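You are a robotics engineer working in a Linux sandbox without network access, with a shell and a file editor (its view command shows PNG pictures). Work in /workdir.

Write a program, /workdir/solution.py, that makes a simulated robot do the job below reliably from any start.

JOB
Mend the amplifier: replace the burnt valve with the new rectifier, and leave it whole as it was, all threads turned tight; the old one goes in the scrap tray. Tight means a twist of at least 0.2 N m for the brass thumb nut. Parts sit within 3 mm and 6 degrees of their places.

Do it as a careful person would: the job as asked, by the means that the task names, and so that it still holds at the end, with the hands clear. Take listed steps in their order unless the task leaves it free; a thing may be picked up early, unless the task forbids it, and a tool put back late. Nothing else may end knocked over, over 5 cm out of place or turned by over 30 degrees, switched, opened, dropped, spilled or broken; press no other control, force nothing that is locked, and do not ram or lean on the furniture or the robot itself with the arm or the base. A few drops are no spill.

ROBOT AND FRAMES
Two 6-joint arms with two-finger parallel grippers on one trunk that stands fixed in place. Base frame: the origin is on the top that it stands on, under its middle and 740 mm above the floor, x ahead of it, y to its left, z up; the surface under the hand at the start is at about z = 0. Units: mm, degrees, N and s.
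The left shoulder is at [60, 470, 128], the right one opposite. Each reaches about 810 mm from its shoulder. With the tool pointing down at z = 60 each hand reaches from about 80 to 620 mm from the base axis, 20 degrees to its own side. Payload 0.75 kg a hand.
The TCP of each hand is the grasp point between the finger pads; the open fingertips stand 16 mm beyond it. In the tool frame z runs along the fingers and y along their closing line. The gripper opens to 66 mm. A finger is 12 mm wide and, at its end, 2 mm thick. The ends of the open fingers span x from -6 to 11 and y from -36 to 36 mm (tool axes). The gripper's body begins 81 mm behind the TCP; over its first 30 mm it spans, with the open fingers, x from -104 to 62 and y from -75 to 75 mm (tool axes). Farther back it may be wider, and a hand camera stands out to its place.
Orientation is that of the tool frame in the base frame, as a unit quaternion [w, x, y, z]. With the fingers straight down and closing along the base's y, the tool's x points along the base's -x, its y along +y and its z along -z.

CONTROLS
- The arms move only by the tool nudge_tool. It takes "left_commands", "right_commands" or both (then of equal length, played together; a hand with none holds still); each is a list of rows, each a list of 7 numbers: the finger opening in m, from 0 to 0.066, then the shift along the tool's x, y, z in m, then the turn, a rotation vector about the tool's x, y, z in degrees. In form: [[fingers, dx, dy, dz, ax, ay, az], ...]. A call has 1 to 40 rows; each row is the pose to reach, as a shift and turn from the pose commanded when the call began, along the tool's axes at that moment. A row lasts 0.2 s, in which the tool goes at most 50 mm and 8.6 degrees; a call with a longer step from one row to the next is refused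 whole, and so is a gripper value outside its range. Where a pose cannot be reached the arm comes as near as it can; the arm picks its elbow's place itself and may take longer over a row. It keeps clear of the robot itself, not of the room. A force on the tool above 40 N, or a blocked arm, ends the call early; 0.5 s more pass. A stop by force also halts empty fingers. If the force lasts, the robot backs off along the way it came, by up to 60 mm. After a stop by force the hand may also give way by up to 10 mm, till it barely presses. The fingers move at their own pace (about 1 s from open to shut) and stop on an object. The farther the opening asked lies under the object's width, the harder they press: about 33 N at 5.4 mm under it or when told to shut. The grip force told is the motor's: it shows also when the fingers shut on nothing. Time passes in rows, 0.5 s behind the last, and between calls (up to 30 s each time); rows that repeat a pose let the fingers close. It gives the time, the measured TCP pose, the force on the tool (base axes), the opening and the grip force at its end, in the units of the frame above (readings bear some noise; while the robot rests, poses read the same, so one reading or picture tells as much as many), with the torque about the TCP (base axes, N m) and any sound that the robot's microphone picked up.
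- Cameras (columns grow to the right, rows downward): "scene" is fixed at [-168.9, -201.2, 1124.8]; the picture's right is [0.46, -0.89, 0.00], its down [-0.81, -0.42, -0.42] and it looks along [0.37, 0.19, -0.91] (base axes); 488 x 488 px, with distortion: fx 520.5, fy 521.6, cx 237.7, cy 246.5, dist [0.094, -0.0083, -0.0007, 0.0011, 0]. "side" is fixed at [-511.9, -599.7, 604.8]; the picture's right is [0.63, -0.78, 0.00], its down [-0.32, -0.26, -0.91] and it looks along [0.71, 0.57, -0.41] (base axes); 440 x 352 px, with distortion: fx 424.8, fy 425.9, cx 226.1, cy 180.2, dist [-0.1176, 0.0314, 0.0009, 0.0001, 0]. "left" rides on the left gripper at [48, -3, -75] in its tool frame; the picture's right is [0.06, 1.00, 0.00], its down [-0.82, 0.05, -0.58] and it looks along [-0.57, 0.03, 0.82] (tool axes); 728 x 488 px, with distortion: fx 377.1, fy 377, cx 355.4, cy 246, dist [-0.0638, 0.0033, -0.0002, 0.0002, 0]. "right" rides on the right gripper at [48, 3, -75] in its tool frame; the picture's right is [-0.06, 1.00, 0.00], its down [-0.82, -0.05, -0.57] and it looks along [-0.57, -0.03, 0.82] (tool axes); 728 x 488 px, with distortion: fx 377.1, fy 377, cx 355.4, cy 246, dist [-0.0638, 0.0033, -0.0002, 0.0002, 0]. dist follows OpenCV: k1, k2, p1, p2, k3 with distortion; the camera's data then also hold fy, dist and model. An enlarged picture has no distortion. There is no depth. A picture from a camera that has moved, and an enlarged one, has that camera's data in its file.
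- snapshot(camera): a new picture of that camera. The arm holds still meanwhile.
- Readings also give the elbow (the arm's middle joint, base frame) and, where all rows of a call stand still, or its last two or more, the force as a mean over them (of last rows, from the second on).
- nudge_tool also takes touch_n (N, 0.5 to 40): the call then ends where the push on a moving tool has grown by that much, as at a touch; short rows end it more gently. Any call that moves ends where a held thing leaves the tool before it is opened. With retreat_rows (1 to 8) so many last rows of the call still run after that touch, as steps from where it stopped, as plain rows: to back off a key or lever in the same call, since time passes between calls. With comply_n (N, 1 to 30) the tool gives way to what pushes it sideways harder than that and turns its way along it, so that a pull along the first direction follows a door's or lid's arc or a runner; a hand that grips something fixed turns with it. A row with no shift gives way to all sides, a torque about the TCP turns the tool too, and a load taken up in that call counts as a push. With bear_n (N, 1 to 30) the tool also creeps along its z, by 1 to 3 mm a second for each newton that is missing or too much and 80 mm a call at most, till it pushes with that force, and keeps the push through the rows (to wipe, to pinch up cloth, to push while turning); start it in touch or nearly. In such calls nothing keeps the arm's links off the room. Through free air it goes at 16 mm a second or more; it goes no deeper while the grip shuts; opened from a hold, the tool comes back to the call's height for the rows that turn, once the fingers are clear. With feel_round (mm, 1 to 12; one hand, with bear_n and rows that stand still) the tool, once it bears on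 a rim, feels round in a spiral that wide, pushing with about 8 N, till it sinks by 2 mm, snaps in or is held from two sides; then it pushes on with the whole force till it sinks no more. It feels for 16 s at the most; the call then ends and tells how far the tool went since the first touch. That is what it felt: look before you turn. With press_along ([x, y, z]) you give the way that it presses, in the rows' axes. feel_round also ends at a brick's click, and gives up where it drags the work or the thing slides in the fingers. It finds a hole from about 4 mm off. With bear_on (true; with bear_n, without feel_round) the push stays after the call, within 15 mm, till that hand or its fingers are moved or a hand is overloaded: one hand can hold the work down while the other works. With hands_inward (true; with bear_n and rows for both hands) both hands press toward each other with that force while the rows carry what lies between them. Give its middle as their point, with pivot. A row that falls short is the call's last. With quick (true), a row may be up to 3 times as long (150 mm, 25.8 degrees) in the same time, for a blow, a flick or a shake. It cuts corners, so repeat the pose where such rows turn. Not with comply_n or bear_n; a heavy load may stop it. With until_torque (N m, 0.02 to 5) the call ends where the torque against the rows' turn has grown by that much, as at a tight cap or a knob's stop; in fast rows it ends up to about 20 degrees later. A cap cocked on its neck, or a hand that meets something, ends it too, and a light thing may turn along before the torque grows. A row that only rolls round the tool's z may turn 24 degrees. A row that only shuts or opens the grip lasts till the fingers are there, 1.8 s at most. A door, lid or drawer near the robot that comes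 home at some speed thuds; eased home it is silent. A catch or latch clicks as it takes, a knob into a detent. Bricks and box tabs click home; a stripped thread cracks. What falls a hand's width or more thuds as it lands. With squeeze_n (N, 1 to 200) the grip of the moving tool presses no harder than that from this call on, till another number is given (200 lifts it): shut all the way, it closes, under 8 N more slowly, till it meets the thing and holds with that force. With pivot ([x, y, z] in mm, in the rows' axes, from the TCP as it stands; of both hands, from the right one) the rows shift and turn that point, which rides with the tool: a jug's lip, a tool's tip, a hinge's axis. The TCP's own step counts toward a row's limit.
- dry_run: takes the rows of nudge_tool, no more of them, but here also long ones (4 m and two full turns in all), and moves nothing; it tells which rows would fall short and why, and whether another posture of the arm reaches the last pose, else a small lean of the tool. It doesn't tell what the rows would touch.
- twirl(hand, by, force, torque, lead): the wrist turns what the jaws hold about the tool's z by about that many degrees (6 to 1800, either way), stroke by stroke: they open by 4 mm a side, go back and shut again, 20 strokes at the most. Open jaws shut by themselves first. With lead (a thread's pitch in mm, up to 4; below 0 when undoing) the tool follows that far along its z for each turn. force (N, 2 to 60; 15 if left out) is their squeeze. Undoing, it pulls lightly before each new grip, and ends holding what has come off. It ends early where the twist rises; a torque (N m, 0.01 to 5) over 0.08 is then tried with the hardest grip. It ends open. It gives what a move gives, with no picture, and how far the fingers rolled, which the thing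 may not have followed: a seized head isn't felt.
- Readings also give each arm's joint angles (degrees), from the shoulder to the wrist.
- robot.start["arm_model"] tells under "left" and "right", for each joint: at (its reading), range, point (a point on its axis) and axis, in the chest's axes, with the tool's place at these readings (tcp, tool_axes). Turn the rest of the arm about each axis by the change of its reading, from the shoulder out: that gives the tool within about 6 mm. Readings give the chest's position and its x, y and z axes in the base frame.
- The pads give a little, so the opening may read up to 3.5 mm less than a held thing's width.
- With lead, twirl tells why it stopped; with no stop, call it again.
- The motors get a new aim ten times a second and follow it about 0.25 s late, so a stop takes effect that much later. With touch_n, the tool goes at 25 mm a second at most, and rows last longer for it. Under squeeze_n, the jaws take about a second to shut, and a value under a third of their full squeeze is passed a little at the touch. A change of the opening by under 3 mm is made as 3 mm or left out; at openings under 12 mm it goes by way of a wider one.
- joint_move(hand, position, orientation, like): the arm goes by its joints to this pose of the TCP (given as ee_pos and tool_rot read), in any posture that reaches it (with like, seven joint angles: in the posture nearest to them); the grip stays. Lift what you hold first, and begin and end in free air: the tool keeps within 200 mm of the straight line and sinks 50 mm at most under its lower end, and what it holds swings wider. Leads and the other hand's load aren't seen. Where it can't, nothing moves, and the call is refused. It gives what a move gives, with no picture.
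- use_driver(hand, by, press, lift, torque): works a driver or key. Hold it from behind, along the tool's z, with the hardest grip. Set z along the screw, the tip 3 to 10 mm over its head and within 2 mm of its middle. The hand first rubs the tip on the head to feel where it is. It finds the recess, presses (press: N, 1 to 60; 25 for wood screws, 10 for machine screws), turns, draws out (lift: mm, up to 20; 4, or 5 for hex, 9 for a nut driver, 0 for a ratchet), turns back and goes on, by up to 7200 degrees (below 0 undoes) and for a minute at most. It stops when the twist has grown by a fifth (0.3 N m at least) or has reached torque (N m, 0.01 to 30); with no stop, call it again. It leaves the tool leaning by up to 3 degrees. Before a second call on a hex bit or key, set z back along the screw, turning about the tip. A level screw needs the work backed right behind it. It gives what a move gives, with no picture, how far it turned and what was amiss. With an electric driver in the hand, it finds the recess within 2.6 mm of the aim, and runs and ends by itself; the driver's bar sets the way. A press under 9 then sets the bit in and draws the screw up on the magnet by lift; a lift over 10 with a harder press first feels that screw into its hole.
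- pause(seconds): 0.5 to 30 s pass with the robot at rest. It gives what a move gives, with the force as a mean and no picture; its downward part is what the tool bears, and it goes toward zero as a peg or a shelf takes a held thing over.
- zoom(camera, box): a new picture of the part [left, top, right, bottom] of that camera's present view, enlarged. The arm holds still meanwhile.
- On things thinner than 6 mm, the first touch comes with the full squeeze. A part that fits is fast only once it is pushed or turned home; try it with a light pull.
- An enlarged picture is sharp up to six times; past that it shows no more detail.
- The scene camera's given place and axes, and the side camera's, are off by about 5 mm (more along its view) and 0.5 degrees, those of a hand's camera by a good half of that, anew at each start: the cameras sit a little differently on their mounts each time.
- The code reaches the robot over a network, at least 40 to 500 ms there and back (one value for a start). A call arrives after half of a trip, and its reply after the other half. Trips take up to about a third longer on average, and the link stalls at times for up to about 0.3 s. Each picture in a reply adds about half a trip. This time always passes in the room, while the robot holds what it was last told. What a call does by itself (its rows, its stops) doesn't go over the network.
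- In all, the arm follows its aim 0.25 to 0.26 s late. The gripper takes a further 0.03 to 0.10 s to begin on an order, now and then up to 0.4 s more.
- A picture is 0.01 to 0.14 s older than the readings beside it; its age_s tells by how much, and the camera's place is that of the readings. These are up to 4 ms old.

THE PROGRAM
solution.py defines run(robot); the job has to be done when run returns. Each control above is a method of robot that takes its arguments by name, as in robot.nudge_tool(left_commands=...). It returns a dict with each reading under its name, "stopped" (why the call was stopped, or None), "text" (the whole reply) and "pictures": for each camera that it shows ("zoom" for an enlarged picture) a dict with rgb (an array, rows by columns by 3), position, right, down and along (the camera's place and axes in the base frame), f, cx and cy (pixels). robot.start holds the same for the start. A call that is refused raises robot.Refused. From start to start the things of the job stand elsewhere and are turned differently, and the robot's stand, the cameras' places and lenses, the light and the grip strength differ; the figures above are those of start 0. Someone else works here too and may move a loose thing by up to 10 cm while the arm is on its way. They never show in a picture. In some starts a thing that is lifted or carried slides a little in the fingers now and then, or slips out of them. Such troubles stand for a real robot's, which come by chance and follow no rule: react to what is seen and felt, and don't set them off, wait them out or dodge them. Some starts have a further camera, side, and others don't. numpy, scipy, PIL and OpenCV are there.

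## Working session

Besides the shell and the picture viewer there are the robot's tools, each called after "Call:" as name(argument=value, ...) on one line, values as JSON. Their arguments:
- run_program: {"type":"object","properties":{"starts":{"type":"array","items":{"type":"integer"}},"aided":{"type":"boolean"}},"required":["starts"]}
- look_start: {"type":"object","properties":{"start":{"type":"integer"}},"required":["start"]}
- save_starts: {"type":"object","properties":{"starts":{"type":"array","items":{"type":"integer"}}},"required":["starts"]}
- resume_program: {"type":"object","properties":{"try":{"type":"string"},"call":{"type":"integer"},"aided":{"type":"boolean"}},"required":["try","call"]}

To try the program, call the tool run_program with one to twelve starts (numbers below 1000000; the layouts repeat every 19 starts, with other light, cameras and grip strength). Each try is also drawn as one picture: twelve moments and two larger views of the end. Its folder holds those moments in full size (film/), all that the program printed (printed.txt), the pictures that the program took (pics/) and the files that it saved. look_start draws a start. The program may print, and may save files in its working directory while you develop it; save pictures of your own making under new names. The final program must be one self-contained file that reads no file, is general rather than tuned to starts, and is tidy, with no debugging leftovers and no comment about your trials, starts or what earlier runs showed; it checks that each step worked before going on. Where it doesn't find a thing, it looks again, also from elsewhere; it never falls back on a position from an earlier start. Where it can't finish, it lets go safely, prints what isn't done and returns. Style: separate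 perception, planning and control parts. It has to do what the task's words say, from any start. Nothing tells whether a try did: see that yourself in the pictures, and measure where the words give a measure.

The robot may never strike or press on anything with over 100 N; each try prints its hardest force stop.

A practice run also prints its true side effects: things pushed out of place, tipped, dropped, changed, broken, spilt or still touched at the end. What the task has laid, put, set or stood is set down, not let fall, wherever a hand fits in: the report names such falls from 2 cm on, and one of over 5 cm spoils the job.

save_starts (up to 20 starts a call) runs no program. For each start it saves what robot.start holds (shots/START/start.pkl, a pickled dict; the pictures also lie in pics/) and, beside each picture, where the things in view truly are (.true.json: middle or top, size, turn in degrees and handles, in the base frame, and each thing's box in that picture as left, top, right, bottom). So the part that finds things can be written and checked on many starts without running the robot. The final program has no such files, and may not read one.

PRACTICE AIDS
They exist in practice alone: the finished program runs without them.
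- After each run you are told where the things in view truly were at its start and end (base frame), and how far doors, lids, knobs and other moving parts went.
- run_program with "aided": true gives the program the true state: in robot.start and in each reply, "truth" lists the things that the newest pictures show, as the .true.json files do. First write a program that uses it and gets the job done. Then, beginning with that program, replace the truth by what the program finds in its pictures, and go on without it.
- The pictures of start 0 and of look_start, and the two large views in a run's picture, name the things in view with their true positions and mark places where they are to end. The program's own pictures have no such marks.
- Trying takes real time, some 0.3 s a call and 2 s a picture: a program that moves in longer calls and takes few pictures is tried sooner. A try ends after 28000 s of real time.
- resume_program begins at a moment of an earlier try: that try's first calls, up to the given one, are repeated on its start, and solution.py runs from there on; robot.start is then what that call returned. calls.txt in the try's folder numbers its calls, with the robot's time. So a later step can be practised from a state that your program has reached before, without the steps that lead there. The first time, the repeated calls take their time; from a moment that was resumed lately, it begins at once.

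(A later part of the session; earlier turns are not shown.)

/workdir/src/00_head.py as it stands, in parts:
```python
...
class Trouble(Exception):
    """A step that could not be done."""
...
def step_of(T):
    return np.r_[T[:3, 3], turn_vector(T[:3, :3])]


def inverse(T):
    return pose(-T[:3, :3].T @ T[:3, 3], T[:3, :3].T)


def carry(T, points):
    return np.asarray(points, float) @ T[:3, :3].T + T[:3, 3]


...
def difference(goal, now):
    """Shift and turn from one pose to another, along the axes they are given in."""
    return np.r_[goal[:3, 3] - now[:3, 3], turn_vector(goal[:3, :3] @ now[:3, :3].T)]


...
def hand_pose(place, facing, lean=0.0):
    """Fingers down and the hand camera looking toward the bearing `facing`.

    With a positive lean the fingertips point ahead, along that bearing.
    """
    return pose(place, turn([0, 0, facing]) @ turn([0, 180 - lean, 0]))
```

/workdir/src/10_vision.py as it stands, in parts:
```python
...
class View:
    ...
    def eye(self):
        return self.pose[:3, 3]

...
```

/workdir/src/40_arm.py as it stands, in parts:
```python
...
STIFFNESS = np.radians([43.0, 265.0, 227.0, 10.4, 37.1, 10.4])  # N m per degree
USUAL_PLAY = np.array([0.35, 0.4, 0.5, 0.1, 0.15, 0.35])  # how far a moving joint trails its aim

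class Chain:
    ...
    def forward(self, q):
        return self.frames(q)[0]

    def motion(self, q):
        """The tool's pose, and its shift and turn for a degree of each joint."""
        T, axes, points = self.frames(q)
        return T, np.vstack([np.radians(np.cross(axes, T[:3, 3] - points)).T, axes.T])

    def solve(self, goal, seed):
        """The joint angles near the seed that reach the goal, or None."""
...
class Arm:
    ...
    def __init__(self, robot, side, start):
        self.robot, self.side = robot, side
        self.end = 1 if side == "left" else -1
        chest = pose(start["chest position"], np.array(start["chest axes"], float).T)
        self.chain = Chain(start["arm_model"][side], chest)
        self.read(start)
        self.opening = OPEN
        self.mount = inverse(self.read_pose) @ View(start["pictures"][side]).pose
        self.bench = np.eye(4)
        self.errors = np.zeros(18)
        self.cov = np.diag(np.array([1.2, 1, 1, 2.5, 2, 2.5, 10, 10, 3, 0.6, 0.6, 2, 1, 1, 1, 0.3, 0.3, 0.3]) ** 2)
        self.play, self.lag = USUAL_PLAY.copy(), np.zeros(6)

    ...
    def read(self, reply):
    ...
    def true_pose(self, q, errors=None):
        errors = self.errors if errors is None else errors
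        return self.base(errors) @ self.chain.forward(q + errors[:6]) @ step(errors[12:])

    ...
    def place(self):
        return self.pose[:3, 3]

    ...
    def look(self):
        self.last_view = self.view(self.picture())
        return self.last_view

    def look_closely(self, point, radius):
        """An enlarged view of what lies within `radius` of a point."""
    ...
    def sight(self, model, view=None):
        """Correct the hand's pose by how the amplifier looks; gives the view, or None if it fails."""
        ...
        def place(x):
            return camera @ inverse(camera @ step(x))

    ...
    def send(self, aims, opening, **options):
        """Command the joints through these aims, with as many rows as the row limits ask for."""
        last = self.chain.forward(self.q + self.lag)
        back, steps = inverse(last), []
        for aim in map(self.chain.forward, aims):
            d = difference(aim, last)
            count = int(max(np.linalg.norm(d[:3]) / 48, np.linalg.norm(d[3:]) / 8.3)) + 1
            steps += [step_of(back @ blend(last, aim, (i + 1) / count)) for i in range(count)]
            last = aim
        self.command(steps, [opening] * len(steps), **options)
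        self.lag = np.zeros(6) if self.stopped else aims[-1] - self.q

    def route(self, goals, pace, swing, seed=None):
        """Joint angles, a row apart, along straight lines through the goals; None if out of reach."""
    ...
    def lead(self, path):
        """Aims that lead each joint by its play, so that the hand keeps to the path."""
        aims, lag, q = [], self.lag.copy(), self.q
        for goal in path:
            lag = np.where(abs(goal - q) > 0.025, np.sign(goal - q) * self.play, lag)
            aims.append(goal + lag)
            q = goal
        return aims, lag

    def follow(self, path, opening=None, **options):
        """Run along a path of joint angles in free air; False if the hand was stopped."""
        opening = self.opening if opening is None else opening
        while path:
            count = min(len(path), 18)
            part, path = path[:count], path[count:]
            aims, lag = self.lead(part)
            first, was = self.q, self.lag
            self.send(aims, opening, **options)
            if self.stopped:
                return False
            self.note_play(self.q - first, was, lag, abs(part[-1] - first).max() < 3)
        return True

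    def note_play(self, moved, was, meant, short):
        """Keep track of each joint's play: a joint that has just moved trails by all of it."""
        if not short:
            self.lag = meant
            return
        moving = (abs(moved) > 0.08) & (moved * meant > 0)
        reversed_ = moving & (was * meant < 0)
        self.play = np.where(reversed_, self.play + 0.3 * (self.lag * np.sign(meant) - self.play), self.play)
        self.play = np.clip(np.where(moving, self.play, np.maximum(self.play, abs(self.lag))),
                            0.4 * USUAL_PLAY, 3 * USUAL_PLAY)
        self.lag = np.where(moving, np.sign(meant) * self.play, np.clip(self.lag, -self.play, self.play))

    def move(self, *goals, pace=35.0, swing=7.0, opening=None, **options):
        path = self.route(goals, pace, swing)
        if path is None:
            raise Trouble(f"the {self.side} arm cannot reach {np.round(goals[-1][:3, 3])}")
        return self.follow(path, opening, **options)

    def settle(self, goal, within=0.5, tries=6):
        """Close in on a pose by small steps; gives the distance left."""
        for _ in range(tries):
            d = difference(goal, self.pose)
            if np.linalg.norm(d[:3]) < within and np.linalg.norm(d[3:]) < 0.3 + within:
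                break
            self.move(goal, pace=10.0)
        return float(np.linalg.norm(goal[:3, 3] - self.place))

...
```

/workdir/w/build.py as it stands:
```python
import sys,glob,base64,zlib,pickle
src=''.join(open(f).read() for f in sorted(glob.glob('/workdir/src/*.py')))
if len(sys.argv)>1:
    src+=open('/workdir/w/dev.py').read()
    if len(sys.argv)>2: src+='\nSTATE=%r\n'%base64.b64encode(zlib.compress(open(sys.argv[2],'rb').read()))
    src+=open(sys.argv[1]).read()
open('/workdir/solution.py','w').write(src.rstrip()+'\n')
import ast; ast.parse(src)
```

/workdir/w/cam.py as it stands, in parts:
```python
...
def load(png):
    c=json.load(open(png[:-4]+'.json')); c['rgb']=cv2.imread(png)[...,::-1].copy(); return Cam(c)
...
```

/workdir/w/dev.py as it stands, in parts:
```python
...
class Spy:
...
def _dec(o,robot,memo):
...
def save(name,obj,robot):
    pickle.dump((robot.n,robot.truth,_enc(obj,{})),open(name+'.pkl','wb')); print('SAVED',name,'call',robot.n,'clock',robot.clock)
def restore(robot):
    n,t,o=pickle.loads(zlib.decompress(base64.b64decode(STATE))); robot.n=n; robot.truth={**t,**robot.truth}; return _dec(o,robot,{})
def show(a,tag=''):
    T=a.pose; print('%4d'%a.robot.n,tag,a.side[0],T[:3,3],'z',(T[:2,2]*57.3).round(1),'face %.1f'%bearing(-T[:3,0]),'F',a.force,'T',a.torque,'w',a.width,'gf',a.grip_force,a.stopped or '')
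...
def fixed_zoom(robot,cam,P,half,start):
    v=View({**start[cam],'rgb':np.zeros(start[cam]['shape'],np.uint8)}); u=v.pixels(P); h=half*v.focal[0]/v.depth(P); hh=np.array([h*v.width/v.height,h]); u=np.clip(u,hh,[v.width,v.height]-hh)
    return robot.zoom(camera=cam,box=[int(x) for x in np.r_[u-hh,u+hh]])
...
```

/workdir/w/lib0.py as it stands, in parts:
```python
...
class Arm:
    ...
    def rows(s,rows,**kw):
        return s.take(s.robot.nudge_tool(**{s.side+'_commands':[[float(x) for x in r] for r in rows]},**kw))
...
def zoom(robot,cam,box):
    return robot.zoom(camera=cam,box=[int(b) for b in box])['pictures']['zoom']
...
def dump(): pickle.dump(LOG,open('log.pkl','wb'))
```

```bash
cd /workdir && cat runs/007_start0/printed.txt | head -60; ls runs/007_start0/pics; cat shots/0/pics/*scene*.true.json | head -c 3500; cat w/mont.py
```

```text
mount True [ 44.96  -2.04 -77.05]
True 0.83 381 [-5.92 -2.26  1.5  -1.73  2.38 -0.95]
True 0.82 314 [ 1.01  0.61 -0.99  0.15  0.07  0.32]
True 0.72 249 [ 0.62  0.17  1.65 -0.21 -0.09  0.3 ]
True 0.91 283 [-0.87  0.02  0.34 -0.08  0.1  -0.26]
settle [-0.1  -0.07 -1.75  0.36  0.13  0.33] 6 1.53 [0.36 0.86 0.67 0.12 0.12 0.34]
settle [ 0.67 -0.43  3.23 -0.31 -0.34  0.21] 5 0.24 [0.42 0.59 0.5  0.3  0.06 0.23]
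settle [ 0.8   0.25  0.43  0.04 -0.25 -0.15] 2 0.35 [0.43 0.58 0.47 0.3  0.21 0.33]
settle [-0.03  1.98 -0.57  0.3   0.06  0.08] 6 1.81 [0.47 0.63 0.52 0.18 0.08 0.34]
True 0.92 239 [ 0.04 -0.02 -0.2   0.    0.05  0.08]
mount True [ 45.88   3.28 -71.68]
True 0.79 394 [-0.96 -0.69 -0.61 -0.73  1.04 -4.27]
True 0.81 309 [-0.55 -0.17 -0.49  0.03 -0.04 -0.1 ]
True 0.82 286 [-1.07  0.26  0.92 -0.06 -0.35 -0.06]
True 0.88 262 [-0.08 -0.2  -0.09  0.02  0.03  0.05]
settle [-0.68  0.11 -0.98 -0.23  0.2   0.01] 6 2.01 [0.43 0.57 0.73 0.06 0.18 0.26]
settle [-0.64  1.62  2.45  0.28 -0.12  0.28] 6 2.31 [0.26 0.82 0.47 0.27 0.45 0.49]
settle [-2.22  1.33 -0.13  0.14  0.21  0.1 ] 6 1.60 [0.32 0.48 0.35 0.2  0.06 0.26]
settle [-0.53  0.07 -3.48 -0.39  0.17  0.26] 6 2.72 [0.66 0.64 0.36 0.21 0.11 0.5 ]
True 0.82 203 [ 0.05 -0.04  0.01 -0.01  0.03 -0.11]
SAVED s1 call 71 clock 63.7
000_left.json
000_left.png
000_right.json
000_right.png
000_scene.json
000_scene.png
000_side.json
000_side.png
002_left.json
002_left.png
003_left.json
003_left.png
006_left.json
006_left.png
008_left.json
008_left.png
010_left.json
010_left.png
038_left.json
038_left.png
041_right.json
041_right.png
042_right.json
042_right.png
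044_right.json
044_right.png
046_right.json
046_right.png
049_right.json
049_right.png
082_right.json
082_right.png
{"time_s": 0.0, "things": [{"name": "valve cage", "centre": [165.0, -40.0, 103.0], "size": [254.0, 54.0, 106.0], "yaw": -90.0, "tilt": 0, "foot_top_z": [50.0, 156.0], "box": [189, 255, 300, 331]}, {"name": "output valve", "centre": [165.0, 6.0, 99.0], "size": [30.0, 30.0, 94.0], "yaw": -90.0, "tilt": 0, "foot_top_z": [52.0, 146.0], "box": [220, 286, 227, 294]}, {"name": "output valve", "centre": [165.0, -86.0, 99.0], "size": [30.0, 30.0, 94.0], "yaw": -90.0, "tilt": 0, "foot_top_z": [52.0, 146.0], "box": [256, 304, 267, 313]}, {"name": "rectifier", "centre": [88.0, 211.0, 14.0], "size": [30.0, 30.0, 94.0], "yaw": -136.0, "tilt": 93, "foot_top_z": [-8.0, 37.0], "box": [109, 273, 150, 296]}, {"name": "brass thumb nut", "centre": [165.0, 72.0, 60.0], "size": [26.0, 26.0, 13.0], "yaw": -90.0, "tilt": 0, "foot_top_z": [53.0, 66.0], "box": [192, 269, 204, 282]}, {"name": "brass thumb nut", "centre": [165.0, -152.0, 60.0], "size": [26.0, 26.0, 13.0], "yaw": -90.0, "tilt": 0, "foot_top_z": [53.0, 66.0], "box": [285, 314, 297, 326]}, {"name": "burnt valve", "centre": [165.0, -40.0, 99.0], "size": [30.0, 30.0, 94.0], "yaw": -90.0, "tilt": 0, "foot_top_z": [52.0, 146.0], "box": [239, 296, 247, 304]}, {"name": "amp scrap", "top": [265.0, -320.0, 4.0], "size": [144.0, 104.0], "yaw": -90.0}, {"name": "scrap tray", "centre": [265.0, -320.0, 15.0], "size": [150.0, 110.0, 30.0], "yaw": -90.0, "tilt": 0, "foot_top_z": [0.0, 30.0], "box": [337, 284, 423, 361]}, {"name": "leaflet", "centre": [402.0, 215.0, 133.0], "size": [420.0, 193.0, 265.0], "yaw": -90.0, "tilt": 0, "foot_top_z": [0.0, 265.0], "box": [102, 57, 291, 246]}, {"name": "amplifier chassis", "centre": [205.0, -40.0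, 56.0], "size": [280.0, 170.0, 112.0], "yaw": -90.0, "tilt": 0, "foot_top_z": [0.0, 112.0], "box": [177, 226, 326, 351]}, {"name": "valve stand", "centre": [235.0, 190.0, 9.0], "size": [70.0, 70.0, 18.0], "yaw": -90.0, "tilt": 0, "foot_top_z": [0.0, 18.0], "box": [150, 219, 191, 257]}, {"name": "valve socket carton", "centre": [515.0, -500.0, 40.0], "size": [160.0, 110.0, 80.0], "yaw": -94.0, "tilt": 0, "foot_top_z": [0.0, 80.0], "box": [449, 256, 474, 277]}, {"name": "mixed part carton", "centre": [505.0, 760.0, 50.0], "size": [200.0, 130.0, 100.0], "yaw": -93.0, "tilt": 0, "foot_top_z": [0.0, 100.0], "box": [-18, 27, 84, 106]}]}import sys, cv2, numpy as np
def mont(files,out,cols=3,scale=1.0,label=True):
    ims=[cv2.imread(f) if isinstance(f,str) else f for f in files]
    if scale!=1: ims=[cv2.resize(i,None,fx=scale,fy=scale,interpolation=cv2.INTER_AREA if scale<1 else cv2.INTER_CUBIC) for i in ims]
    H=max(i.shape[0] for i in ims); W=max(i.shape[1] for i in ims)
    rows=(len(ims)+cols-1)//cols
    M=np.zeros((rows*H,cols*W,3),np.uint8)
    for k,i in enumerate(ims):
        M[k//cols*H:k//cols*H+i.shape[0],k%cols*W:k%cols*W+i.shape[1]]=i
        if label and isinstance(files[k],str): cv2.putText(M,files[k].split('/')[-1][:-4],(k%cols*W+3,k//cols*H+14),0,0.45,(0,255,255),1)
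    cv2.imwrite(out,M)
if __name__=='__main__':
    mont(sys.argv[4:],sys.argv[1],int(sys.argv[2]),float(sys.argv[3]))
```

View /workdir/start0/pics/000_scene.png

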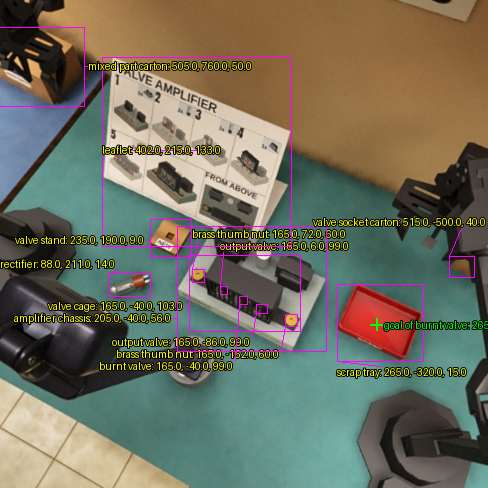

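```bash
cd /workdir && cp runs/007_start0/s1.pkl w/s1.pkl && cat > w/e.py <<'EOF'
def run(robot):
    robot=Spy(robot); A,amp,arms,C=restore(robot)
    log=[]
    for a in arms: a.read(robot.start); a.aim=a.q.copy(); a.q0=a.q.copy()
    def go(offs,tag):
        kw={}
        for a in arms:
            back=inverse(a.chain.forward(a.aim)); rows=[]
            for o in offs:
                x=step_of(back@a.chain.forward(a.q0+o)); rows.append([0.066]+list(map(float,x[:3]/1000))+list(map(float,x[3:])))
            kw[a.side+'_commands']=rows; a.aim=a.q0+offs[-1]
        r=robot.nudge_tool(**kw)
        for a in arms: a.read(r)
        log.append((tag,np.array(offs),[a.q-a.q0 for a in arms],[a.force for a in arms],[a.torque for a in arms],r['clock']))
    sg=np.array([1,-1,-1,1,1,1.])
    cur=np.zeros(6)
    for v in list(np.arange(0,1.55,0.15))+list(np.arange(1.5,-1.25,-0.15))+list(np.arange(-1.2,1.0,0.15)):
        cur=sg*v; go([cur],'tri')
    rng=np.random.default_rng(0)
    for k in range(20):
        cur=rng.uniform(-1.1,1.1,6); go([cur],'jump'); go([cur],'hold')
    for k in range(20):
        n=rng.uniform(-1.1,1.1,6); go([cur+(n-cur)*(i+1)/5 for i in range(5)]+[n],'ramp'); cur=n
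    P=np.array([0.4,0.6,0.65,0.2,0.2,0.6])
    for k in range(16):
        n=rng.uniform(-0.6,0.6,6)
        amps=np.linspace(1.7,0.6,10)
        go([n+P*am*(-1)**i for i,am in enumerate(amps) for _ in range(1+k//8)]+[n],'dith%d'%(k//8)); cur=n
    pickle.dump(log,open('log.pkl','wb'))
    u=robot.zoom(camera='scene',box=[90,50,300,260])
EOF
python3 w/build.py w/e.py w/s1.pkl
```

```text
(no output)
```

Call:
resume_program(try="007_start0", call=71, aided=true)

```text
start 0: the program ran to its end; ended at 231 s after 122 calls; force stops 0; side effects: none; picture: runs/008_start0/film.png
truly, at the start (base frame, mm): valve cage middle [165.0, -40.0, 103.0], turned -90.0 degrees; output valve middle [165.0, 6.0, 99.0], turned -90.0 degrees; output valve middle [165.0, -86.0, 99.0], turned -90.0 degrees; rectifier middle [88.0, 211.0, 14.0], turned -136.0 degrees; brass thumb nut middle [165.0, 72.0, 60.0], turned -90.0 degrees; brass thumb nut middle [165.0, -152.0, 60.0], turned -90.0 degrees; burnt valve middle [165.0, -40.0, 99.0], turned -90.0 degrees; amp scrap top [265.0, -320.0, 4.0], turned -90.0 degrees; scrap tray middle [265.0, -320.0, 15.0], turned -90.0 degrees; leaflet middle [402.0, 215.0, 133.0], turned -90.0 degrees; amplifier chassis middle [205.0, -40.0, 56.0], turned -90.0 degrees; valve stand middle [235.0, 190.0, 9.0], turned -90.0 degrees; valve socket carton middle [515.0, -500.0, 40.0], turned -94.0 degrees; mixed part carton middle [505.0, 760.0, 50.0], turned -93.0 degrees
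truly, at the end (base frame, mm): valve cage middle [165.0, -40.0, 103.0], turned -90.0 degrees; output valve middle [165.0, 6.0, 99.0], turned -90.0 degrees; output valve middle [165.0, -86.0, 99.0], turned -90.0 degrees; rectifier middle [88.0, 211.0, 14.0], turned -136.0 degrees; brass thumb nut middle [165.0, 72.0, 60.0], turned -90.0 degrees; brass thumb nut middle [165.0, -152.0, 60.0], turned -90.0 degrees; burnt valve middle [165.0, -40.0, 99.0], turned -90.0 degrees; amp scrap top [265.0, -320.0, 4.0], turned -90.0 degrees; amplifier chassis middle [205.0, -40.0, 56.0], turned -90.0 degrees; valve stand middle [235.0, 190.0, 9.0], turned -90.0 degrees; scrap tray middle [265.0, -320.0, 15.0], turned -90.0 degrees; leaflet middle [402.0, 215.0, 133.0], turned -90.0 degrees
```

```bash
cd /workdir && cat > w/t.py <<'EOF'
import pickle,numpy as np
np.set_printoptions(precision=2,suppress=True,linewidth=200)
L=pickle.load(open('runs/008_start0/log.pkl','rb'))
try:
    import matplotlib; matplotlib.use('Agg'); import matplotlib.pyplot as plt
    fig,ax=plt.subplots(2,6,figsize=(18,7))
    for a in range(2):
        for j in range(6):
            for tag,st in(('tri','k.-'),('jump','r.'),('hold','m+'),('ramp','b.'),('dith0','g.'),('dith1','c.')):
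                ax[a,j].plot([l[1][-1][j] for l in L if l[0]==tag],[l[2][a][j] for l in L if l[0]==tag],st,lw=.5,ms=4)
            ax[a,j].grid()
    plt.tight_layout(); plt.savefig('w/a.png',dpi=85)
except ImportError:
    import cv2
    M=np.full((640,1800,3),255,np.uint8)
    for a in range(2):
        for j in range(6):
            def P(x,y): return (int(j*300+150+x*90),int(a*320+160-y*90))
            for g in(-1,0,1): cv2.line(M,P(g,-1.6),P(g,1.6),(200,200,200)); cv2.line(M,P(-1.6,g),P(1.6,g),(200,200,200))
            t=[P(l[1][-1][j],l[2][a][j]) for l in L if l[0]=='tri']; cv2.polylines(M,[np.array(t)],False,(0,0,0))
            for tag,c in(('tri',(0,0,0)),('jump',(0,0,255)),('hold',(255,0,255)),('ramp',(255,0,0)),('dith0',(0,160,0)),('dith1',(200,200,0))):
                for l in L:
                    if l[0]==tag: cv2.circle(M,P(l[1][-1][j],l[2][a][j]),2,c,-1)
    cv2.imwrite('w/a.png',M)
EOF
python3 w/t.py; ls runs/008_start0/pics | tail -3
```

```text
083_right.png
226_zoom.json
226_zoom.png
```

View /workdir/w/a.png

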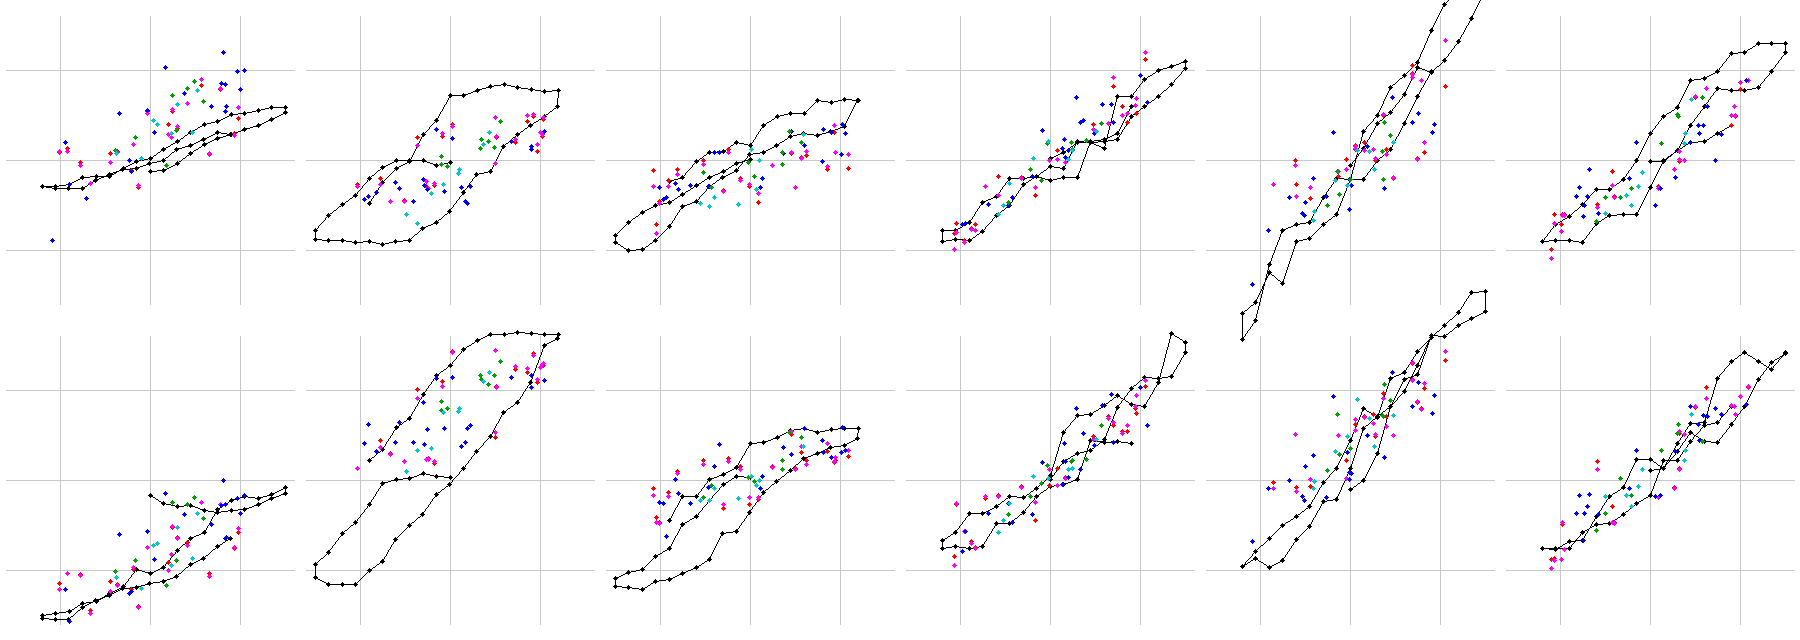

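```bash
cd /workdir && cat > w/lib.py <<'EOF'
import glob,sys,pickle,json,os,time
src=''.join(open(f).read() for f in sorted(glob.glob('/workdir/src/*.py')))+open('/workdir/w/dev.py').read()
exec(compile(src,'src','exec'),globals())
def load_state(f):
    n,t,o=pickle.load(open(f,'rb')); return _dec(o,None,{})
def load_pic(f):
    f=f[:-4] if f.endswith('.png') else f
    d=json.load(open(f+'.json')); d['rgb']=cv2.imread(f+'.png')[:,:,::-1]; return d
EOF
cat > w/t.py <<'EOF'
exec(open('/workdir/w/lib.py').read())
L=pickle.load(open('runs/008_start0/log.pkl','rb'))
A,amp,arms,C=load_state('w/s1.pkl')
for k,a in enumerate(arms):
    print(a.q, a.chain.zero, a.chain.limits.tolist())
    for tags in(('jump','hold','ramp'),('dith0','dith1')):
        X=np.array([l[1][-1] for l in L if l[0] in tags]); Y=np.array([l[2][k] for l in L if l[0] in tags])
        X1=np.c_[X,np.ones(len(X))]; B=np.linalg.lstsq(X1,Y,rcond=None)[0]; print(B.T, (Y-X1@B).std(0))
        T0,J=a.chain.motion(a.q); Xc=X@J.T; Yc=Y@J.T
        print('cart err sd',(Yc-Xc).std(0),'mean',(Yc-Xc).mean(0),'cmd sd',Xc.std(0))
    for l in L[:14]+L[43:55]+L[-16:]: print(l[0],J@l[1][-1],J@(l[2][k]-l[1][-1]))
EOF
python3 w/t.py
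```

```text
[ 75.82  14.82  95.53  -2.88  70.26 -13.49] [ -0.32 -19.07  91.11   0.01 108.98  -0.38] [[-175.0, 175.0], [-104.0, 70.0], [2.0, 178.0], [-175.0, 175.0], [-105.0, 126.0], [-175.0, 175.0]]
[[ 0.48 -0.09  0.2  -0.08  0.06 -0.13  0.28]
 [ 0.08  0.43  0.09 -0.04 -0.13 -0.07 -0.04]
 [ 0.12  0.05  0.24  0.   -0.14 -0.04 -0.11]
 [-0.1  -0.11  0.13  0.84  0.15  0.05 -0.  ]
 [ 0.09 -0.01 -0.17  0.14  0.73  0.04 -0.04]
 [ 0.07  0.05  0.06 -0.01 -0.02  0.68 -0.07]] [0.17 0.2  0.17 0.13 0.25 0.21]
cart err sd [3.01 4.08 4.14 0.89 0.22 0.44] mean [-1.31 -1.43  1.57 -0.32 -0.08 -0.3 ] cmd sd [5.2  4.41 6.02 1.2  0.66 0.9 ]
[[ 0.69 -0.23  0.49 -0.1   0.19  0.06  0.29]
 [-0.1   0.7   0.24  0.21  0.15 -0.09 -0.12]
 [ 0.39  0.37  0.55 -0.07 -0.3   0.02 -0.22]
 [-0.18  0.15  0.18  0.74  0.06  0.06 -0.01]
 [ 0.2   0.11 -0.26  0.14  0.81 -0.07 -0.24]
 [ 0.18  0.04  0.18 -0.09  0.11  1.22 -0.07]] [0.04 0.06 0.07 0.06 0.07 0.1 ]
cart err sd [1.59 2.01 0.77 0.31 0.09 0.21] mean [-1.17 -1.85  1.76 -0.47 -0.14 -0.28] cmd sd [2.37 2.37 2.97 0.62 0.37 0.45]
tri [0. 0. 0. 0. 0. 0.] [ 0.9   0.08  0.19 -0.08 -0.01  0.12]
tri [-1.43 -0.74  1.8  -0.19  0.09  0.06] [ 1.93  1.13 -1.21  0.2  -0.01  0.08]
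tri [-2.86 -1.47  3.59 -0.37  0.19  0.12] [ 2.36  2.1  -2.91  0.58  0.05  0.11]
tri [-4.28 -2.21  5.39 -0.56  0.28  0.18] [ 2.99  2.74 -4.41  0.82 -0.04  0.22]
tri [-5.71 -2.95  7.18 -0.74  0.37  0.24] [ 3.61  3.49 -5.82  1.1  -0.1   0.29]
tri [-7.14 -3.69  8.98 -0.93  0.47  0.3 ] [ 4.45  4.54 -6.52  1.39 -0.16  0.39]
tri [-8.57 -4.42 10.78 -1.12  0.56  0.35] [ 4.96  4.3  -7.01  1.26 -0.09  0.35]
tri [-10.    -5.16  12.57  -1.3    0.66   0.41] [ 5.6   5.03 -7.3   1.33 -0.1   0.28]
tri [-11.43  -5.9   14.37  -1.49   0.75   0.47] [ 6.24  5.86 -8.01  1.53 -0.08  0.25]
tri [-12.85  -6.64  16.16  -1.67   0.84   0.53] [ 6.78  6.61 -8.4   1.7  -0.07  0.37]
tri [-14.28  -7.37  17.96  -1.86   0.94   0.59] [ 7.02  7.33 -8.32  1.85 -0.01  0.51]
tri [-14.28  -7.37  17.96  -1.86   0.94   0.59] [ 6.33  7.41 -7.23  1.85  0.07  0.6 ]
tri [-12.85  -6.64  16.16  -1.67   0.84   0.53] [ 5.2   6.26 -4.83  1.58  0.08  0.64]
tri [-11.43  -5.9   14.37  -1.49   0.75   0.47] [ 4.26  5.01 -3.12  1.23  0.1   0.7 ]
tri [-7.14 -3.69  8.98 -0.93  0.47  0.3 ] [ 3.84  4.15 -6.2   1.1  -0.16 -0.17]
tri [-8.57 -4.42 10.78 -1.12  0.56  0.35] [ 4.28  5.31 -6.2   1.22  0.01 -0.01]
jump [ 2.12 -2.89  8.77 -0.59 -1.2   0.27] [-2.07  3.51 -3.1   0.82  0.45 -0.47]
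hold [ 2.12 -2.89  8.77 -0.59 -1.2   0.27] [-1.57  3.42 -2.91  0.81  0.27 -0.44]
jump [-5.43  1.93 -4.23  1.09  1.2  -0.96] [ 1.53 -1.74  6.8  -0.63 -0.59 -0.09]
hold [-5.43  1.93 -4.23  1.09  1.2  -0.96] [ 1.23 -1.75  6.29 -0.71 -0.44 -0.1 ]
jump [-4.36  3.82  5.08  0.43 -0.6  -0.91] [-0.39 -3.85 -1.51 -0.06  0.39 -0.23]
hold [-4.36  3.82  5.08  0.43 -0.6  -0.91] [-0.49 -3.85 -1.41 -0.07  0.39 -0.26]
jump [ 6.77 -2.67  6.43 -0.63 -0.97  0.49] [-4.43  0.94 -0.74  0.31  0.19 -0.8 ]
hold [ 6.77 -2.67  6.43 -0.63 -0.97  0.49] [-3.43  0.72 -0.44  0.26  0.11 -0.71]
jump [-6.86  5.6  -3.63  0.95  1.25  0.46] [-0.37 -7.7   6.01 -1.48 -0.31 -0.51]
hold [-6.86  5.6  -3.63  0.95  1.25  0.46] [-0.98 -7.18  4.91 -1.35 -0.2  -0.52]
dith0 [ 1.88  4.16 -5.75  1.25  0.29  0.51] [-3.   -5.26  2.86 -1.15 -0.08 -0.37]
dith0 [-1.85 -3.58 -1.11 -0.25  0.33 -0.26] [ 1.83  2.49  0.72  0.09 -0.16  0.08]
dith0 [-4.21  0.54 -2.32  0.79  0.11 -1.1 ] [ 0.26 -0.79  1.6  -0.37 -0.22 -0.03]
dith0 [-1.85  2.9  -4.21  1.09  0.07 -0.64] [-2.98 -3.36  2.19 -0.66 -0.06 -0.52]
dith0 [ 2.67  0.49  0.54 -0.02 -0.45 -0.6 ] [-2.32 -2.88  0.78 -0.44 -0.12 -0.52]
dith0 [-2.62 -1.46 -0.96  0.28  0.29  0.39] [-0.    0.7   0.95 -0.03 -0.13  0.04]
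dith0 [-5.43  1.71 -2.24  0.33  0.63  0.09] [-1.51 -3.25  0.93 -0.43 -0.26 -0.25]
dith0 [-4.59  0.25 -1.97  0.09  0.26 -0.1 ] [-2.06 -2.2   0.88 -0.4  -0.15 -0.24]
dith1 [ 1.3  -0.79  4.23 -0.51 -0.62 -0.35] [-1.46 -3.41  2.66 -0.72 -0.18 -0.37]
dith1 [-0.62 -1.74  1.39 -0.26  0.43  0.67] [ 0.08 -0.94  1.83 -0.33 -0.27 -0.39]
dith1 [-3.48 -3.61  1.93 -0.43  0.13  0.01] [ 1.63  0.75  1.49 -0.12 -0.18  0.02]
dith1 [-0.2   1.97 -5.61  0.61 -0.01 -0.25] [-2.81 -3.25  3.   -0.72  0.01 -0.5 ]
dith1 [-1.03  1.18  0.09  0.41 -0.33 -0.71] [-2.31 -2.71  1.92 -0.7   0.01 -0.4 ]
dith1 [ 2.11  2.97 -3.5   0.99  0.23 -0.11] [-3.03 -4.15  2.9  -0.85  0.01 -0.48]
dith1 [-1.64 -3.27  3.35 -0.78  0.01 -0.37] [ 0.38 -0.39  1.37 -0.19 -0.24 -0.43]
dith1 [-1.53 -2.07  2.61 -0.62 -0.71 -0.29] [-1.42 -0.97  1.99 -0.49 -0.16 -0.05]
[ 72.04   0.48 114.59  -0.58  63.71 -22.28] [ 36.08  -8.85  74.07  -0.1  115.54  35.96] [[-175.0, 175.0], [-104.0, 70.0], [2.0, 178.0], [-175.0, 175.0], [-105.0, 126.0], [-175.0, 175.0]]
[[ 0.51 -0.08  0.23 -0.07  0.13 -0.08 -0.9 ]
 [ 0.08  0.58  0.09 -0.1  -0.2  -0.09  0.75]
 [ 0.17  0.07  0.28  0.02 -0.22 -0.06  0.07]
 [-0.11 -0.1   0.12  0.8   0.14 -0.04  0.08]
 [ 0.05  0.08 -0.18  0.1   0.72 -0.03  0.41]
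 [ 0.01  0.05  0.08  0.05 -0.02  0.83  0.09]] [0.17 0.26 0.14 0.15 0.2  0.22]
cart err sd [2.3  4.1  3.49 0.81 0.26 0.37] mean [ 4.46 -3.52 -4.24 -1.04  0.4  -1.07] cmd sd [4.46 4.6  5.32 1.18 0.66 0.92]
[[ 0.79 -0.22  0.59 -0.09  0.24  0.01 -0.86]
 [ 0.07  0.94  0.21  0.09  0.11 -0.07  0.72]
 [ 0.19  0.07  0.59  0.17 -0.12  0.03  0.01]
 [-0.08  0.02  0.18  0.85  0.07  0.03  0.03]
 [ 0.11  0.27 -0.36  0.08  0.74  0.02  0.41]
 [ 0.06 -0.04  0.28 -0.09  0.09  0.97  0.09]] [0.06 0.07 0.05 0.05 0.1  0.11]
cart err sd [1.21 2.14 0.84 0.34 0.06 0.14] mean [ 4.36 -3.65 -4.57 -1.15  0.39 -1.03] cmd sd [1.99 2.46 2.65 0.6  0.38 0.47]
tri [0. 0. 0. 0. 0. 0.] [ 1.   -0.1  -0.29  0.06 -0.01 -0.29]
tri [-1.16  0.8   1.59  0.19  0.09 -0.06] [ 1.97 -1.3  -1.99 -0.19  0.11 -0.41]
tri [-2.32  1.61  3.18  0.37  0.17 -0.13] [ 2.83 -2.61 -3.38 -0.59  0.19 -0.61]
tri [-3.48  2.41  4.78  0.56  0.26 -0.19] [ 3.61 -4.11 -3.88 -1.04  0.22 -0.76]
tri [-4.64  3.21  6.37  0.75  0.34 -0.26] [ 4.87 -4.53 -4.58 -1.18  0.24 -0.71]
tri [-5.8   4.02  7.96  0.93  0.43 -0.32] [ 4.94 -5.45 -5.49 -1.41  0.5  -0.81]
tri [-6.96  4.82  9.55  1.12  0.51 -0.39] [ 5.53 -5.52 -4.4  -1.37  0.54 -1.01]
tri [-8.12  5.63 11.14  1.31  0.6  -0.45] [ 6.4  -5.6  -4.4  -1.24  0.48 -1.19]
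tri [-9.28  6.43 12.74  1.49  0.68 -0.52] [ 7.46 -5.87 -4.6  -1.28  0.34 -1.36]
tri [-10.44   7.23  14.33   1.68   0.77  -0.58] [ 8.15 -6.55 -4.8  -1.31  0.23 -1.43]
tri [-11.6    8.04  15.92   1.87   0.85  -0.65] [ 8.32 -6.83 -5.3  -1.3   0.33 -1.53]
tri [-11.6    8.04  15.92   1.87   0.85  -0.65] [ 7.55 -6.79 -4.03 -1.26  0.43 -1.52]
tri [-10.44   7.23  14.33   1.68   0.77  -0.58] [ 6.6  -5.88 -1.94 -0.95  0.56 -1.52]
tri [-9.28  6.43 12.74  1.49  0.68 -0.52] [ 7.5  -4.84 -0.22 -0.69  0.11 -1.47]
tri [-5.8   4.02  7.96  0.93  0.43 -0.32] [ 7.67 -8.03 -9.2  -2.08  0.36 -1.24]
tri [-6.96  4.82  9.55  1.12  0.51 -0.39] [ 8.43 -8.63 -8.8  -2.3   0.27 -1.26]
jump [ 2.6   2.97  7.83  0.5  -1.16 -0.16] [ 3.13 -6.22 -6.86 -1.55  0.7  -0.95]
hold [ 2.6   2.97  7.83  0.5  -1.16 -0.16] [ 3.52 -6.21 -6.76 -1.54  0.6  -0.93]
jump [-5.14 -1.72 -3.52 -0.98  1.2   0.92] [ 6.53 -2.41  1.65 -0.3  -0.11 -1.18]
hold [-5.14 -1.72 -3.52 -0.98  1.2   0.92] [ 5.84 -2.43  1.24 -0.32  0.09 -1.17]
jump [-3.86 -4.15  3.58 -0.46 -0.53  0.99] [ 4.89  0.06 -5.   -0.6   0.67 -0.98]
hold [-3.86 -4.15  3.58 -0.46 -0.53  0.99] [ 4.89  0.16 -5.   -0.58  0.68 -0.99]
jump [ 6.38  2.86  6.    0.57 -0.96 -0.42] [ 1.87 -6.66 -5.12 -1.47  0.54 -0.53]
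hold [ 6.38  2.86  6.    0.57 -0.96 -0.42] [ 2.67 -6.43 -5.01 -1.39  0.51 -0.63]
jump [-6.89 -5.7  -3.82 -0.89  1.3  -0.53] [ 5.55  1.86  1.16  0.05 -0.03 -0.96]
hold [-6.89 -5.7  -3.82 -0.89  1.3  -0.53] [ 5.24  1.96  0.85  0.11  0.01 -1.  ]
dith0 [ 1.08 -4.18 -5.04 -1.23  0.38 -0.5 ] [ 2.95 -1.1  -3.34 -0.75  0.42 -0.92]
dith0 [-1.25  3.8  -0.42  0.27  0.29  0.23] [ 6.53 -7.61 -5.53 -1.81  0.42 -1.33]
dith0 [-3.54 -0.56 -1.94 -0.77  0.15  1.12] [ 4.92 -3.88 -5.13 -1.22  0.45 -1.17]
dith0 [-1.83 -3.03 -3.8  -1.08  0.14  0.67] [ 2.48 -1.69 -3.9  -0.93  0.34 -0.86]
dith0 [ 2.36 -0.6   0.37  0.01 -0.46  0.63] [ 3.4  -2.62 -4.88 -1.12  0.44 -0.81]
dith0 [-2.08  1.65 -0.44 -0.28  0.33 -0.39] [ 5.28 -6.8  -5.63 -1.62  0.49 -1.04]
dith0 [-5.01 -1.79 -2.25 -0.3   0.65 -0.13] [ 3.36 -2.27 -5.23 -1.14  0.41 -0.92]
dith0 [-4.   -0.39 -1.92 -0.08  0.26  0.08] [ 3.35 -3.34 -5.34 -1.21  0.36 -0.98]
dith1 [ 1.38  0.69  3.52  0.47 -0.64  0.39] [ 3.75 -2.96 -3.12 -0.95  0.37 -1.03]
dith1 [-0.49  2.    1.54  0.27  0.41 -0.7 ] [ 5.46 -5.16 -5.16 -1.33  0.36 -0.92]
dith1 [-2.56  3.79  2.05  0.43  0.11 -0.02] [ 6.42 -7.36 -5.49 -1.74  0.43 -1.24]
dith1 [-0.37 -2.2  -5.06 -0.6   0.02  0.25] [ 3.55 -1.6  -3.19 -0.77  0.46 -0.93]
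dith1 [-0.83 -1.31 -0.09 -0.42 -0.3   0.75] [ 4.07 -1.46 -4.32 -0.72  0.41 -1.  ]
dith1 [ 1.43 -2.91 -2.98 -0.96  0.28  0.13] [ 3.77 -1.68 -3.88 -0.81  0.3  -1.04]
dith1 [-1.05  3.39  3.1   0.78 -0.06  0.35] [ 5.79 -5.74 -4.71 -1.3   0.32 -1.06]
dith1 [-0.83  1.87  2.1   0.56 -0.71  0.32] [ 4.65 -3.14 -4.2  -0.97  0.31 -1.18]
```

```bash
cd /workdir && python3 - <<'EOF'
s=open('w/e.py').read()
s=s.replace("    log=[]\n","    log=[]\n    arms[1].read(robot.start); arms[1].move(hand_pose([0,-140,160],90),hand_pose([200,-280,160],60)); r0=robot.pause(seconds=1)\n")
s=s.replace("a.read(robot.start); a.aim","a.read(r0); a.aim").replace("    u=robot.zoom(camera='scene',box=[90,50,300,260])\n","")
open('w/e.py','w').write(s)
EOF
python3 w/build.py w/e.py w/s1.pkl
cat > w/plot.py <<'EOF'
import pickle,numpy as np,cv2,sys
L=pickle.load(open(sys.argv[1],'rb'))
M=np.full((640,1800,3),255,np.uint8)
for a in range(2):
    for j in range(6):
        def P(x,y): return (int(j*300+150+x*90),int(a*320+160-y*90))
        for g in(-1,0,1): cv2.line(M,P(g,-1.6),P(g,1.6),(200,200,200)); cv2.line(M,P(-1.6,g),P(1.6,g),(200,200,200))
        t=[P(l[1][-1][j],l[2][a][j]) for l in L if l[0]=='tri']; cv2.polylines(M,[np.array(t)],False,(0,0,0))
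        for tag,c in(('tri',(0,0,0)),('jump',(0,0,255)),('hold',(255,0,255)),('ramp',(255,0,0)),('dith0',(0,160,0)),('dith1',(200,200,0))):
            for l in L:
                if l[0]==tag: cv2.circle(M,P(l[1][-1][j],l[2][a][j]),2,c,-1)
cv2.imwrite('w/a.png',M)
EOF
```

```text
(no output)
```

Call:
resume_program(try="007_start0", call=71)

```text
start 0: the program ran to its end; ended at 235 s after 123 calls; force stops 0; side effects: none; picture: runs/009_start0/film.png
truly, at the start (base frame, mm): valve cage middle [165.0, -40.0, 103.0], turned -90.0 degrees; output valve middle [165.0, 6.0, 99.0], turned -90.0 degrees; output valve middle [165.0, -86.0, 99.0], turned -90.0 degrees; rectifier middle [88.0, 211.0, 14.0], turned -136.0 degrees; brass thumb nut middle [165.0, 72.0, 60.0], turned -90.0 degrees; brass thumb nut middle [165.0, -152.0, 60.0], turned -90.0 degrees; burnt valve middle [165.0, -40.0, 99.0], turned -90.0 degrees; amp scrap top [265.0, -320.0, 4.0], turned -90.0 degrees; scrap tray middle [265.0, -320.0, 15.0], turned -90.0 degrees; leaflet middle [402.0, 215.0, 133.0], turned -90.0 degrees; amplifier chassis middle [205.0, -40.0, 56.0], turned -90.0 degrees; valve stand middle [235.0, 190.0, 9.0], turned -90.0 degrees; valve socket carton middle [515.0, -500.0, 40.0], turned -94.0 degrees; mixed part carton middle [505.0, 760.0, 50.0], turned -93.0 degrees
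truly, at the end (base frame, mm): valve cage middle [165.0, -40.0, 103.0], turned -90.0 degrees; output valve middle [165.0, 6.0, 99.0], turned -90.0 degrees; output valve middle [165.0, -86.0, 99.0], turned -90.0 degrees; rectifier middle [88.0, 211.0, 14.0], turned -136.0 degrees; brass thumb nut middle [165.0, 72.0, 60.0], turned -90.0 degrees; brass thumb nut middle [165.0, -152.0, 60.0], turned -90.0 degrees; burnt valve middle [165.0, -40.0, 99.0], turned -90.0 degrees; amp scrap top [265.0, -320.0, 4.0], turned -90.0 degrees; amplifier chassis middle [205.0, -40.0, 56.0], turned -90.0 degrees; valve stand middle [235.0, 190.0, 9.0], turned -90.0 degrees; scrap tray middle [265.0, -320.0, 15.0], turned -90.0 degrees; valve socket carton middle [515.0, -500.0, 40.0], turned -94.0 degrees; leaflet middle [402.0, 215.0, 133.0], turned -90.0 degrees
```

```bash
cd /workdir && python3 w/plot.py runs/009_start0/log.pkl
```

```text
(no output)
```

View /workdir/w/a.png

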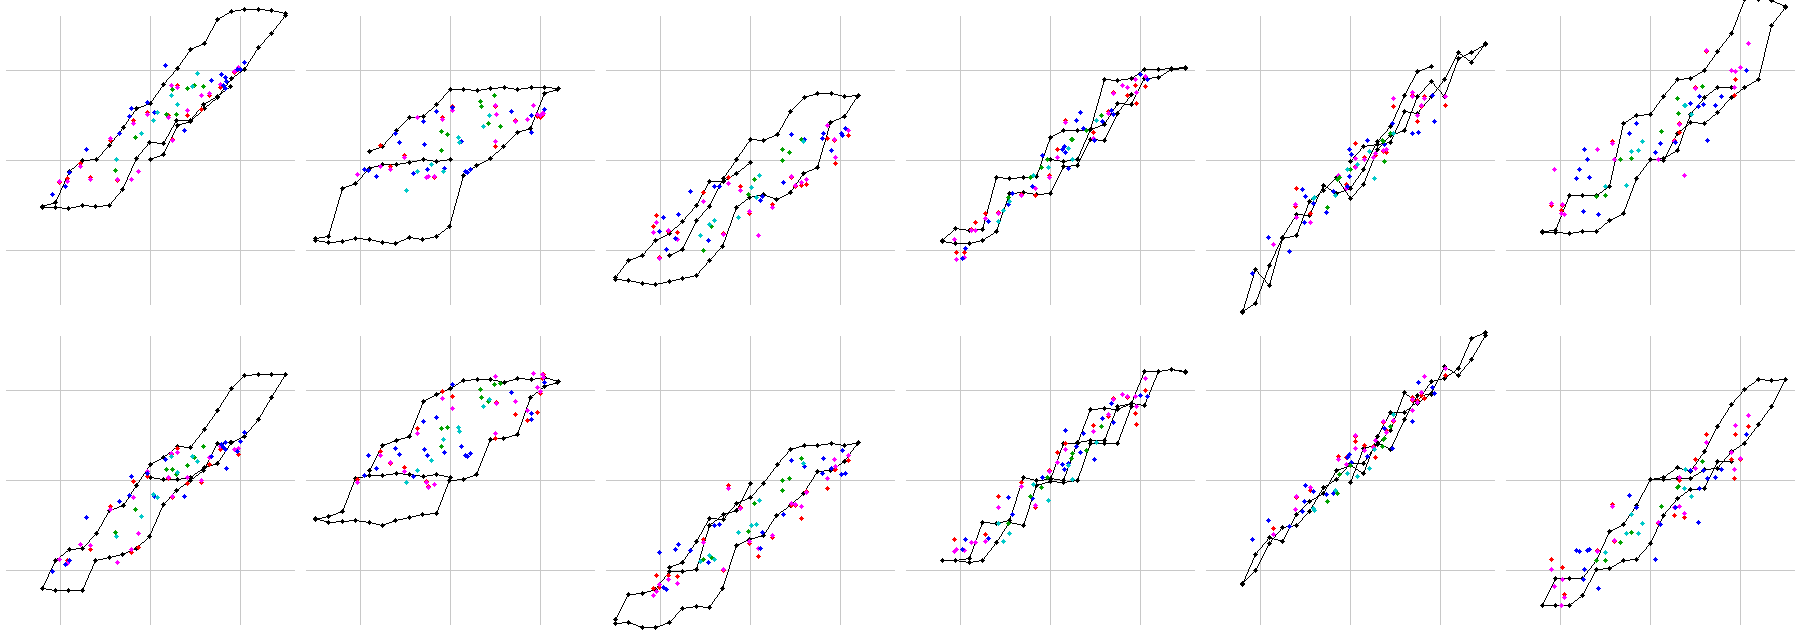

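```bash
cd /workdir
python3 - <<'EOF'
s=open('src/40_arm.py').read()
a=s.index('    def follow(self'); 
s=s[:a]+'''    def follow(self, path, opening=None, **options):
        """Run along a path of joint angles; False if the hand was stopped."""
        opening = self.opening if opening is None else opening
        while path:
            part, path = path[:18], path[18:]
            aims, lag = self.lead(part)
            self.send(aims, opening, **options)
            if self.stopped:
                return False
            self.lag = np.where(abs(self.lag - lag) < PLAY, 0.5 * (self.lag + lag), lag)
        return True

    def move(self, *goals, pace=35.0, swing=7.0, opening=None, **options):
        path = self.route(goals, pace, swing)
        if path is None:
            raise Trouble(f"the {self.side} arm cannot reach {np.round(goals[-1][:3, 3])}")
        return self.follow(path, opening, **options)

    def settle(self, goal, tip=(0, 0, 0), within=0.3, twist=0.5):
        """Close in on a pose; `tip` (tool frame) is the point that has to come over its place.

        The big joints stick and slip, so the last millimetres are left to the wrist.
        """
        for _ in range(3):
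            d = difference(goal, self.pose)
            if np.linalg.norm(d[:2]) < 2.5 and abs(d[2]) < 2 and np.linalg.norm(d[3:5]) < 1:
                break
            self.move(goal, pace=6.0, swing=3.0)

        def miss(q):
            T = self.true_pose(q)
            return np.r_[(carry(goal, tip) - carry(T, tip))[:2], difference(goal, T)[5]]

        for _ in range(6):
            left = miss(self.q)
            if np.linalg.norm(left[:2]) < within and abs(left[2]) < twist:
                break
            slopes = np.stack([(left - miss(self.q + 0.01 * e)) / 0.01 for e in np.eye(6)[3:]], 1)
            change = np.r_[0, 0, 0, np.linalg.solve(slopes.T @ slopes + 0.01 * np.eye(3), slopes.T @ left)]
            change[5] *= abs(change[5]) > 0.6 * twist
            self.follow([self.q + 0.85 * change] * 2)
        return float(np.linalg.norm(miss(self.q)[:2]))

    def grip(self, opening, squeeze=None):
        options = {} if squeeze is None else {"squeeze_n": squeeze}
        self.send([self.q + self.lag] * 2, opening, **options)
        return self.width
'''
s=s.replace('USUAL_PLAY = np.array([0.35, 0.4, 0.5, 0.1, 0.15, 0.35])','PLAY = np.array([0.25, 0.42, 0.33, 0.08, 0.03, 0.27])')
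s=s.replace('self.play, self.lag = USUAL_PLAY.copy(), np.zeros(6)','self.lag = np.zeros(6)').replace('np.sign(goal - q) * self.play','np.sign(goal - q) * PLAY')
open('src/40_arm.py','w').write(s)
EOF
cat > w/e.py <<'EOF'
def run(robot):
    robot=Spy(robot); A,amp,arms,C=restore(robot); L,R=arms
    for a in arms: a.read(robot.start)
    R.move(hand_pose([0,-140,200],90),hand_pose([150,-320,220],60))
    a=L; e=1; f=-90
    for T in(hand_pose([0,e*112,110],f),hand_pose([2,e*112,110],f),hand_pose([0,e*114,110],f),hand_pose([0,e*112,100],f),hand_pose([0,e*112,88],f)):
        a.move(T,pace=10,opening=40); n=robot.n; d0=difference(T,a.pose); d=a.settle(T,(0,0,10)); print('settle',d0,robot.n-n,'%.2f'%d,difference(T,a.pose))
    b=a.pose; v=a.sight(amp); print(v is not None,'%.2f'%a.last_fit.support,a.last_fit.count,difference(a.pose,b))
    a.look_closely([0,112,62],30)
    T=hand_pose([0,112,72],f); a.move(T,pace=4,touch_n=8); show(a,'down'); a.settle(T,(0,0,10)); show(a,'settled')
    save('s2',(A,amp,arms,C),robot)
    a.look(); fixed_zoom(robot,'side',A+[0,112,120],110,C); fixed_zoom(robot,'scene',A+[0,112,120],110,C)
    for sg in(1,-1):
        for k in range(1,10):
            a.move(hand_pose([0,112,72],f+sg*5*k)); show(a,'roll %d'%(sg*5*k)); print('      lag',a.lag)
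            if np.linalg.norm(a.place[:2]-[0,112])>4.5 or a.stopped: break
        fixed_zoom(robot,'side',A+[0,112,120],110,C); a.look()
        a.move(T); a.settle(T)
EOF
python3 w/build.py w/e.py w/s1.pkl
```

```text
(no output)
```

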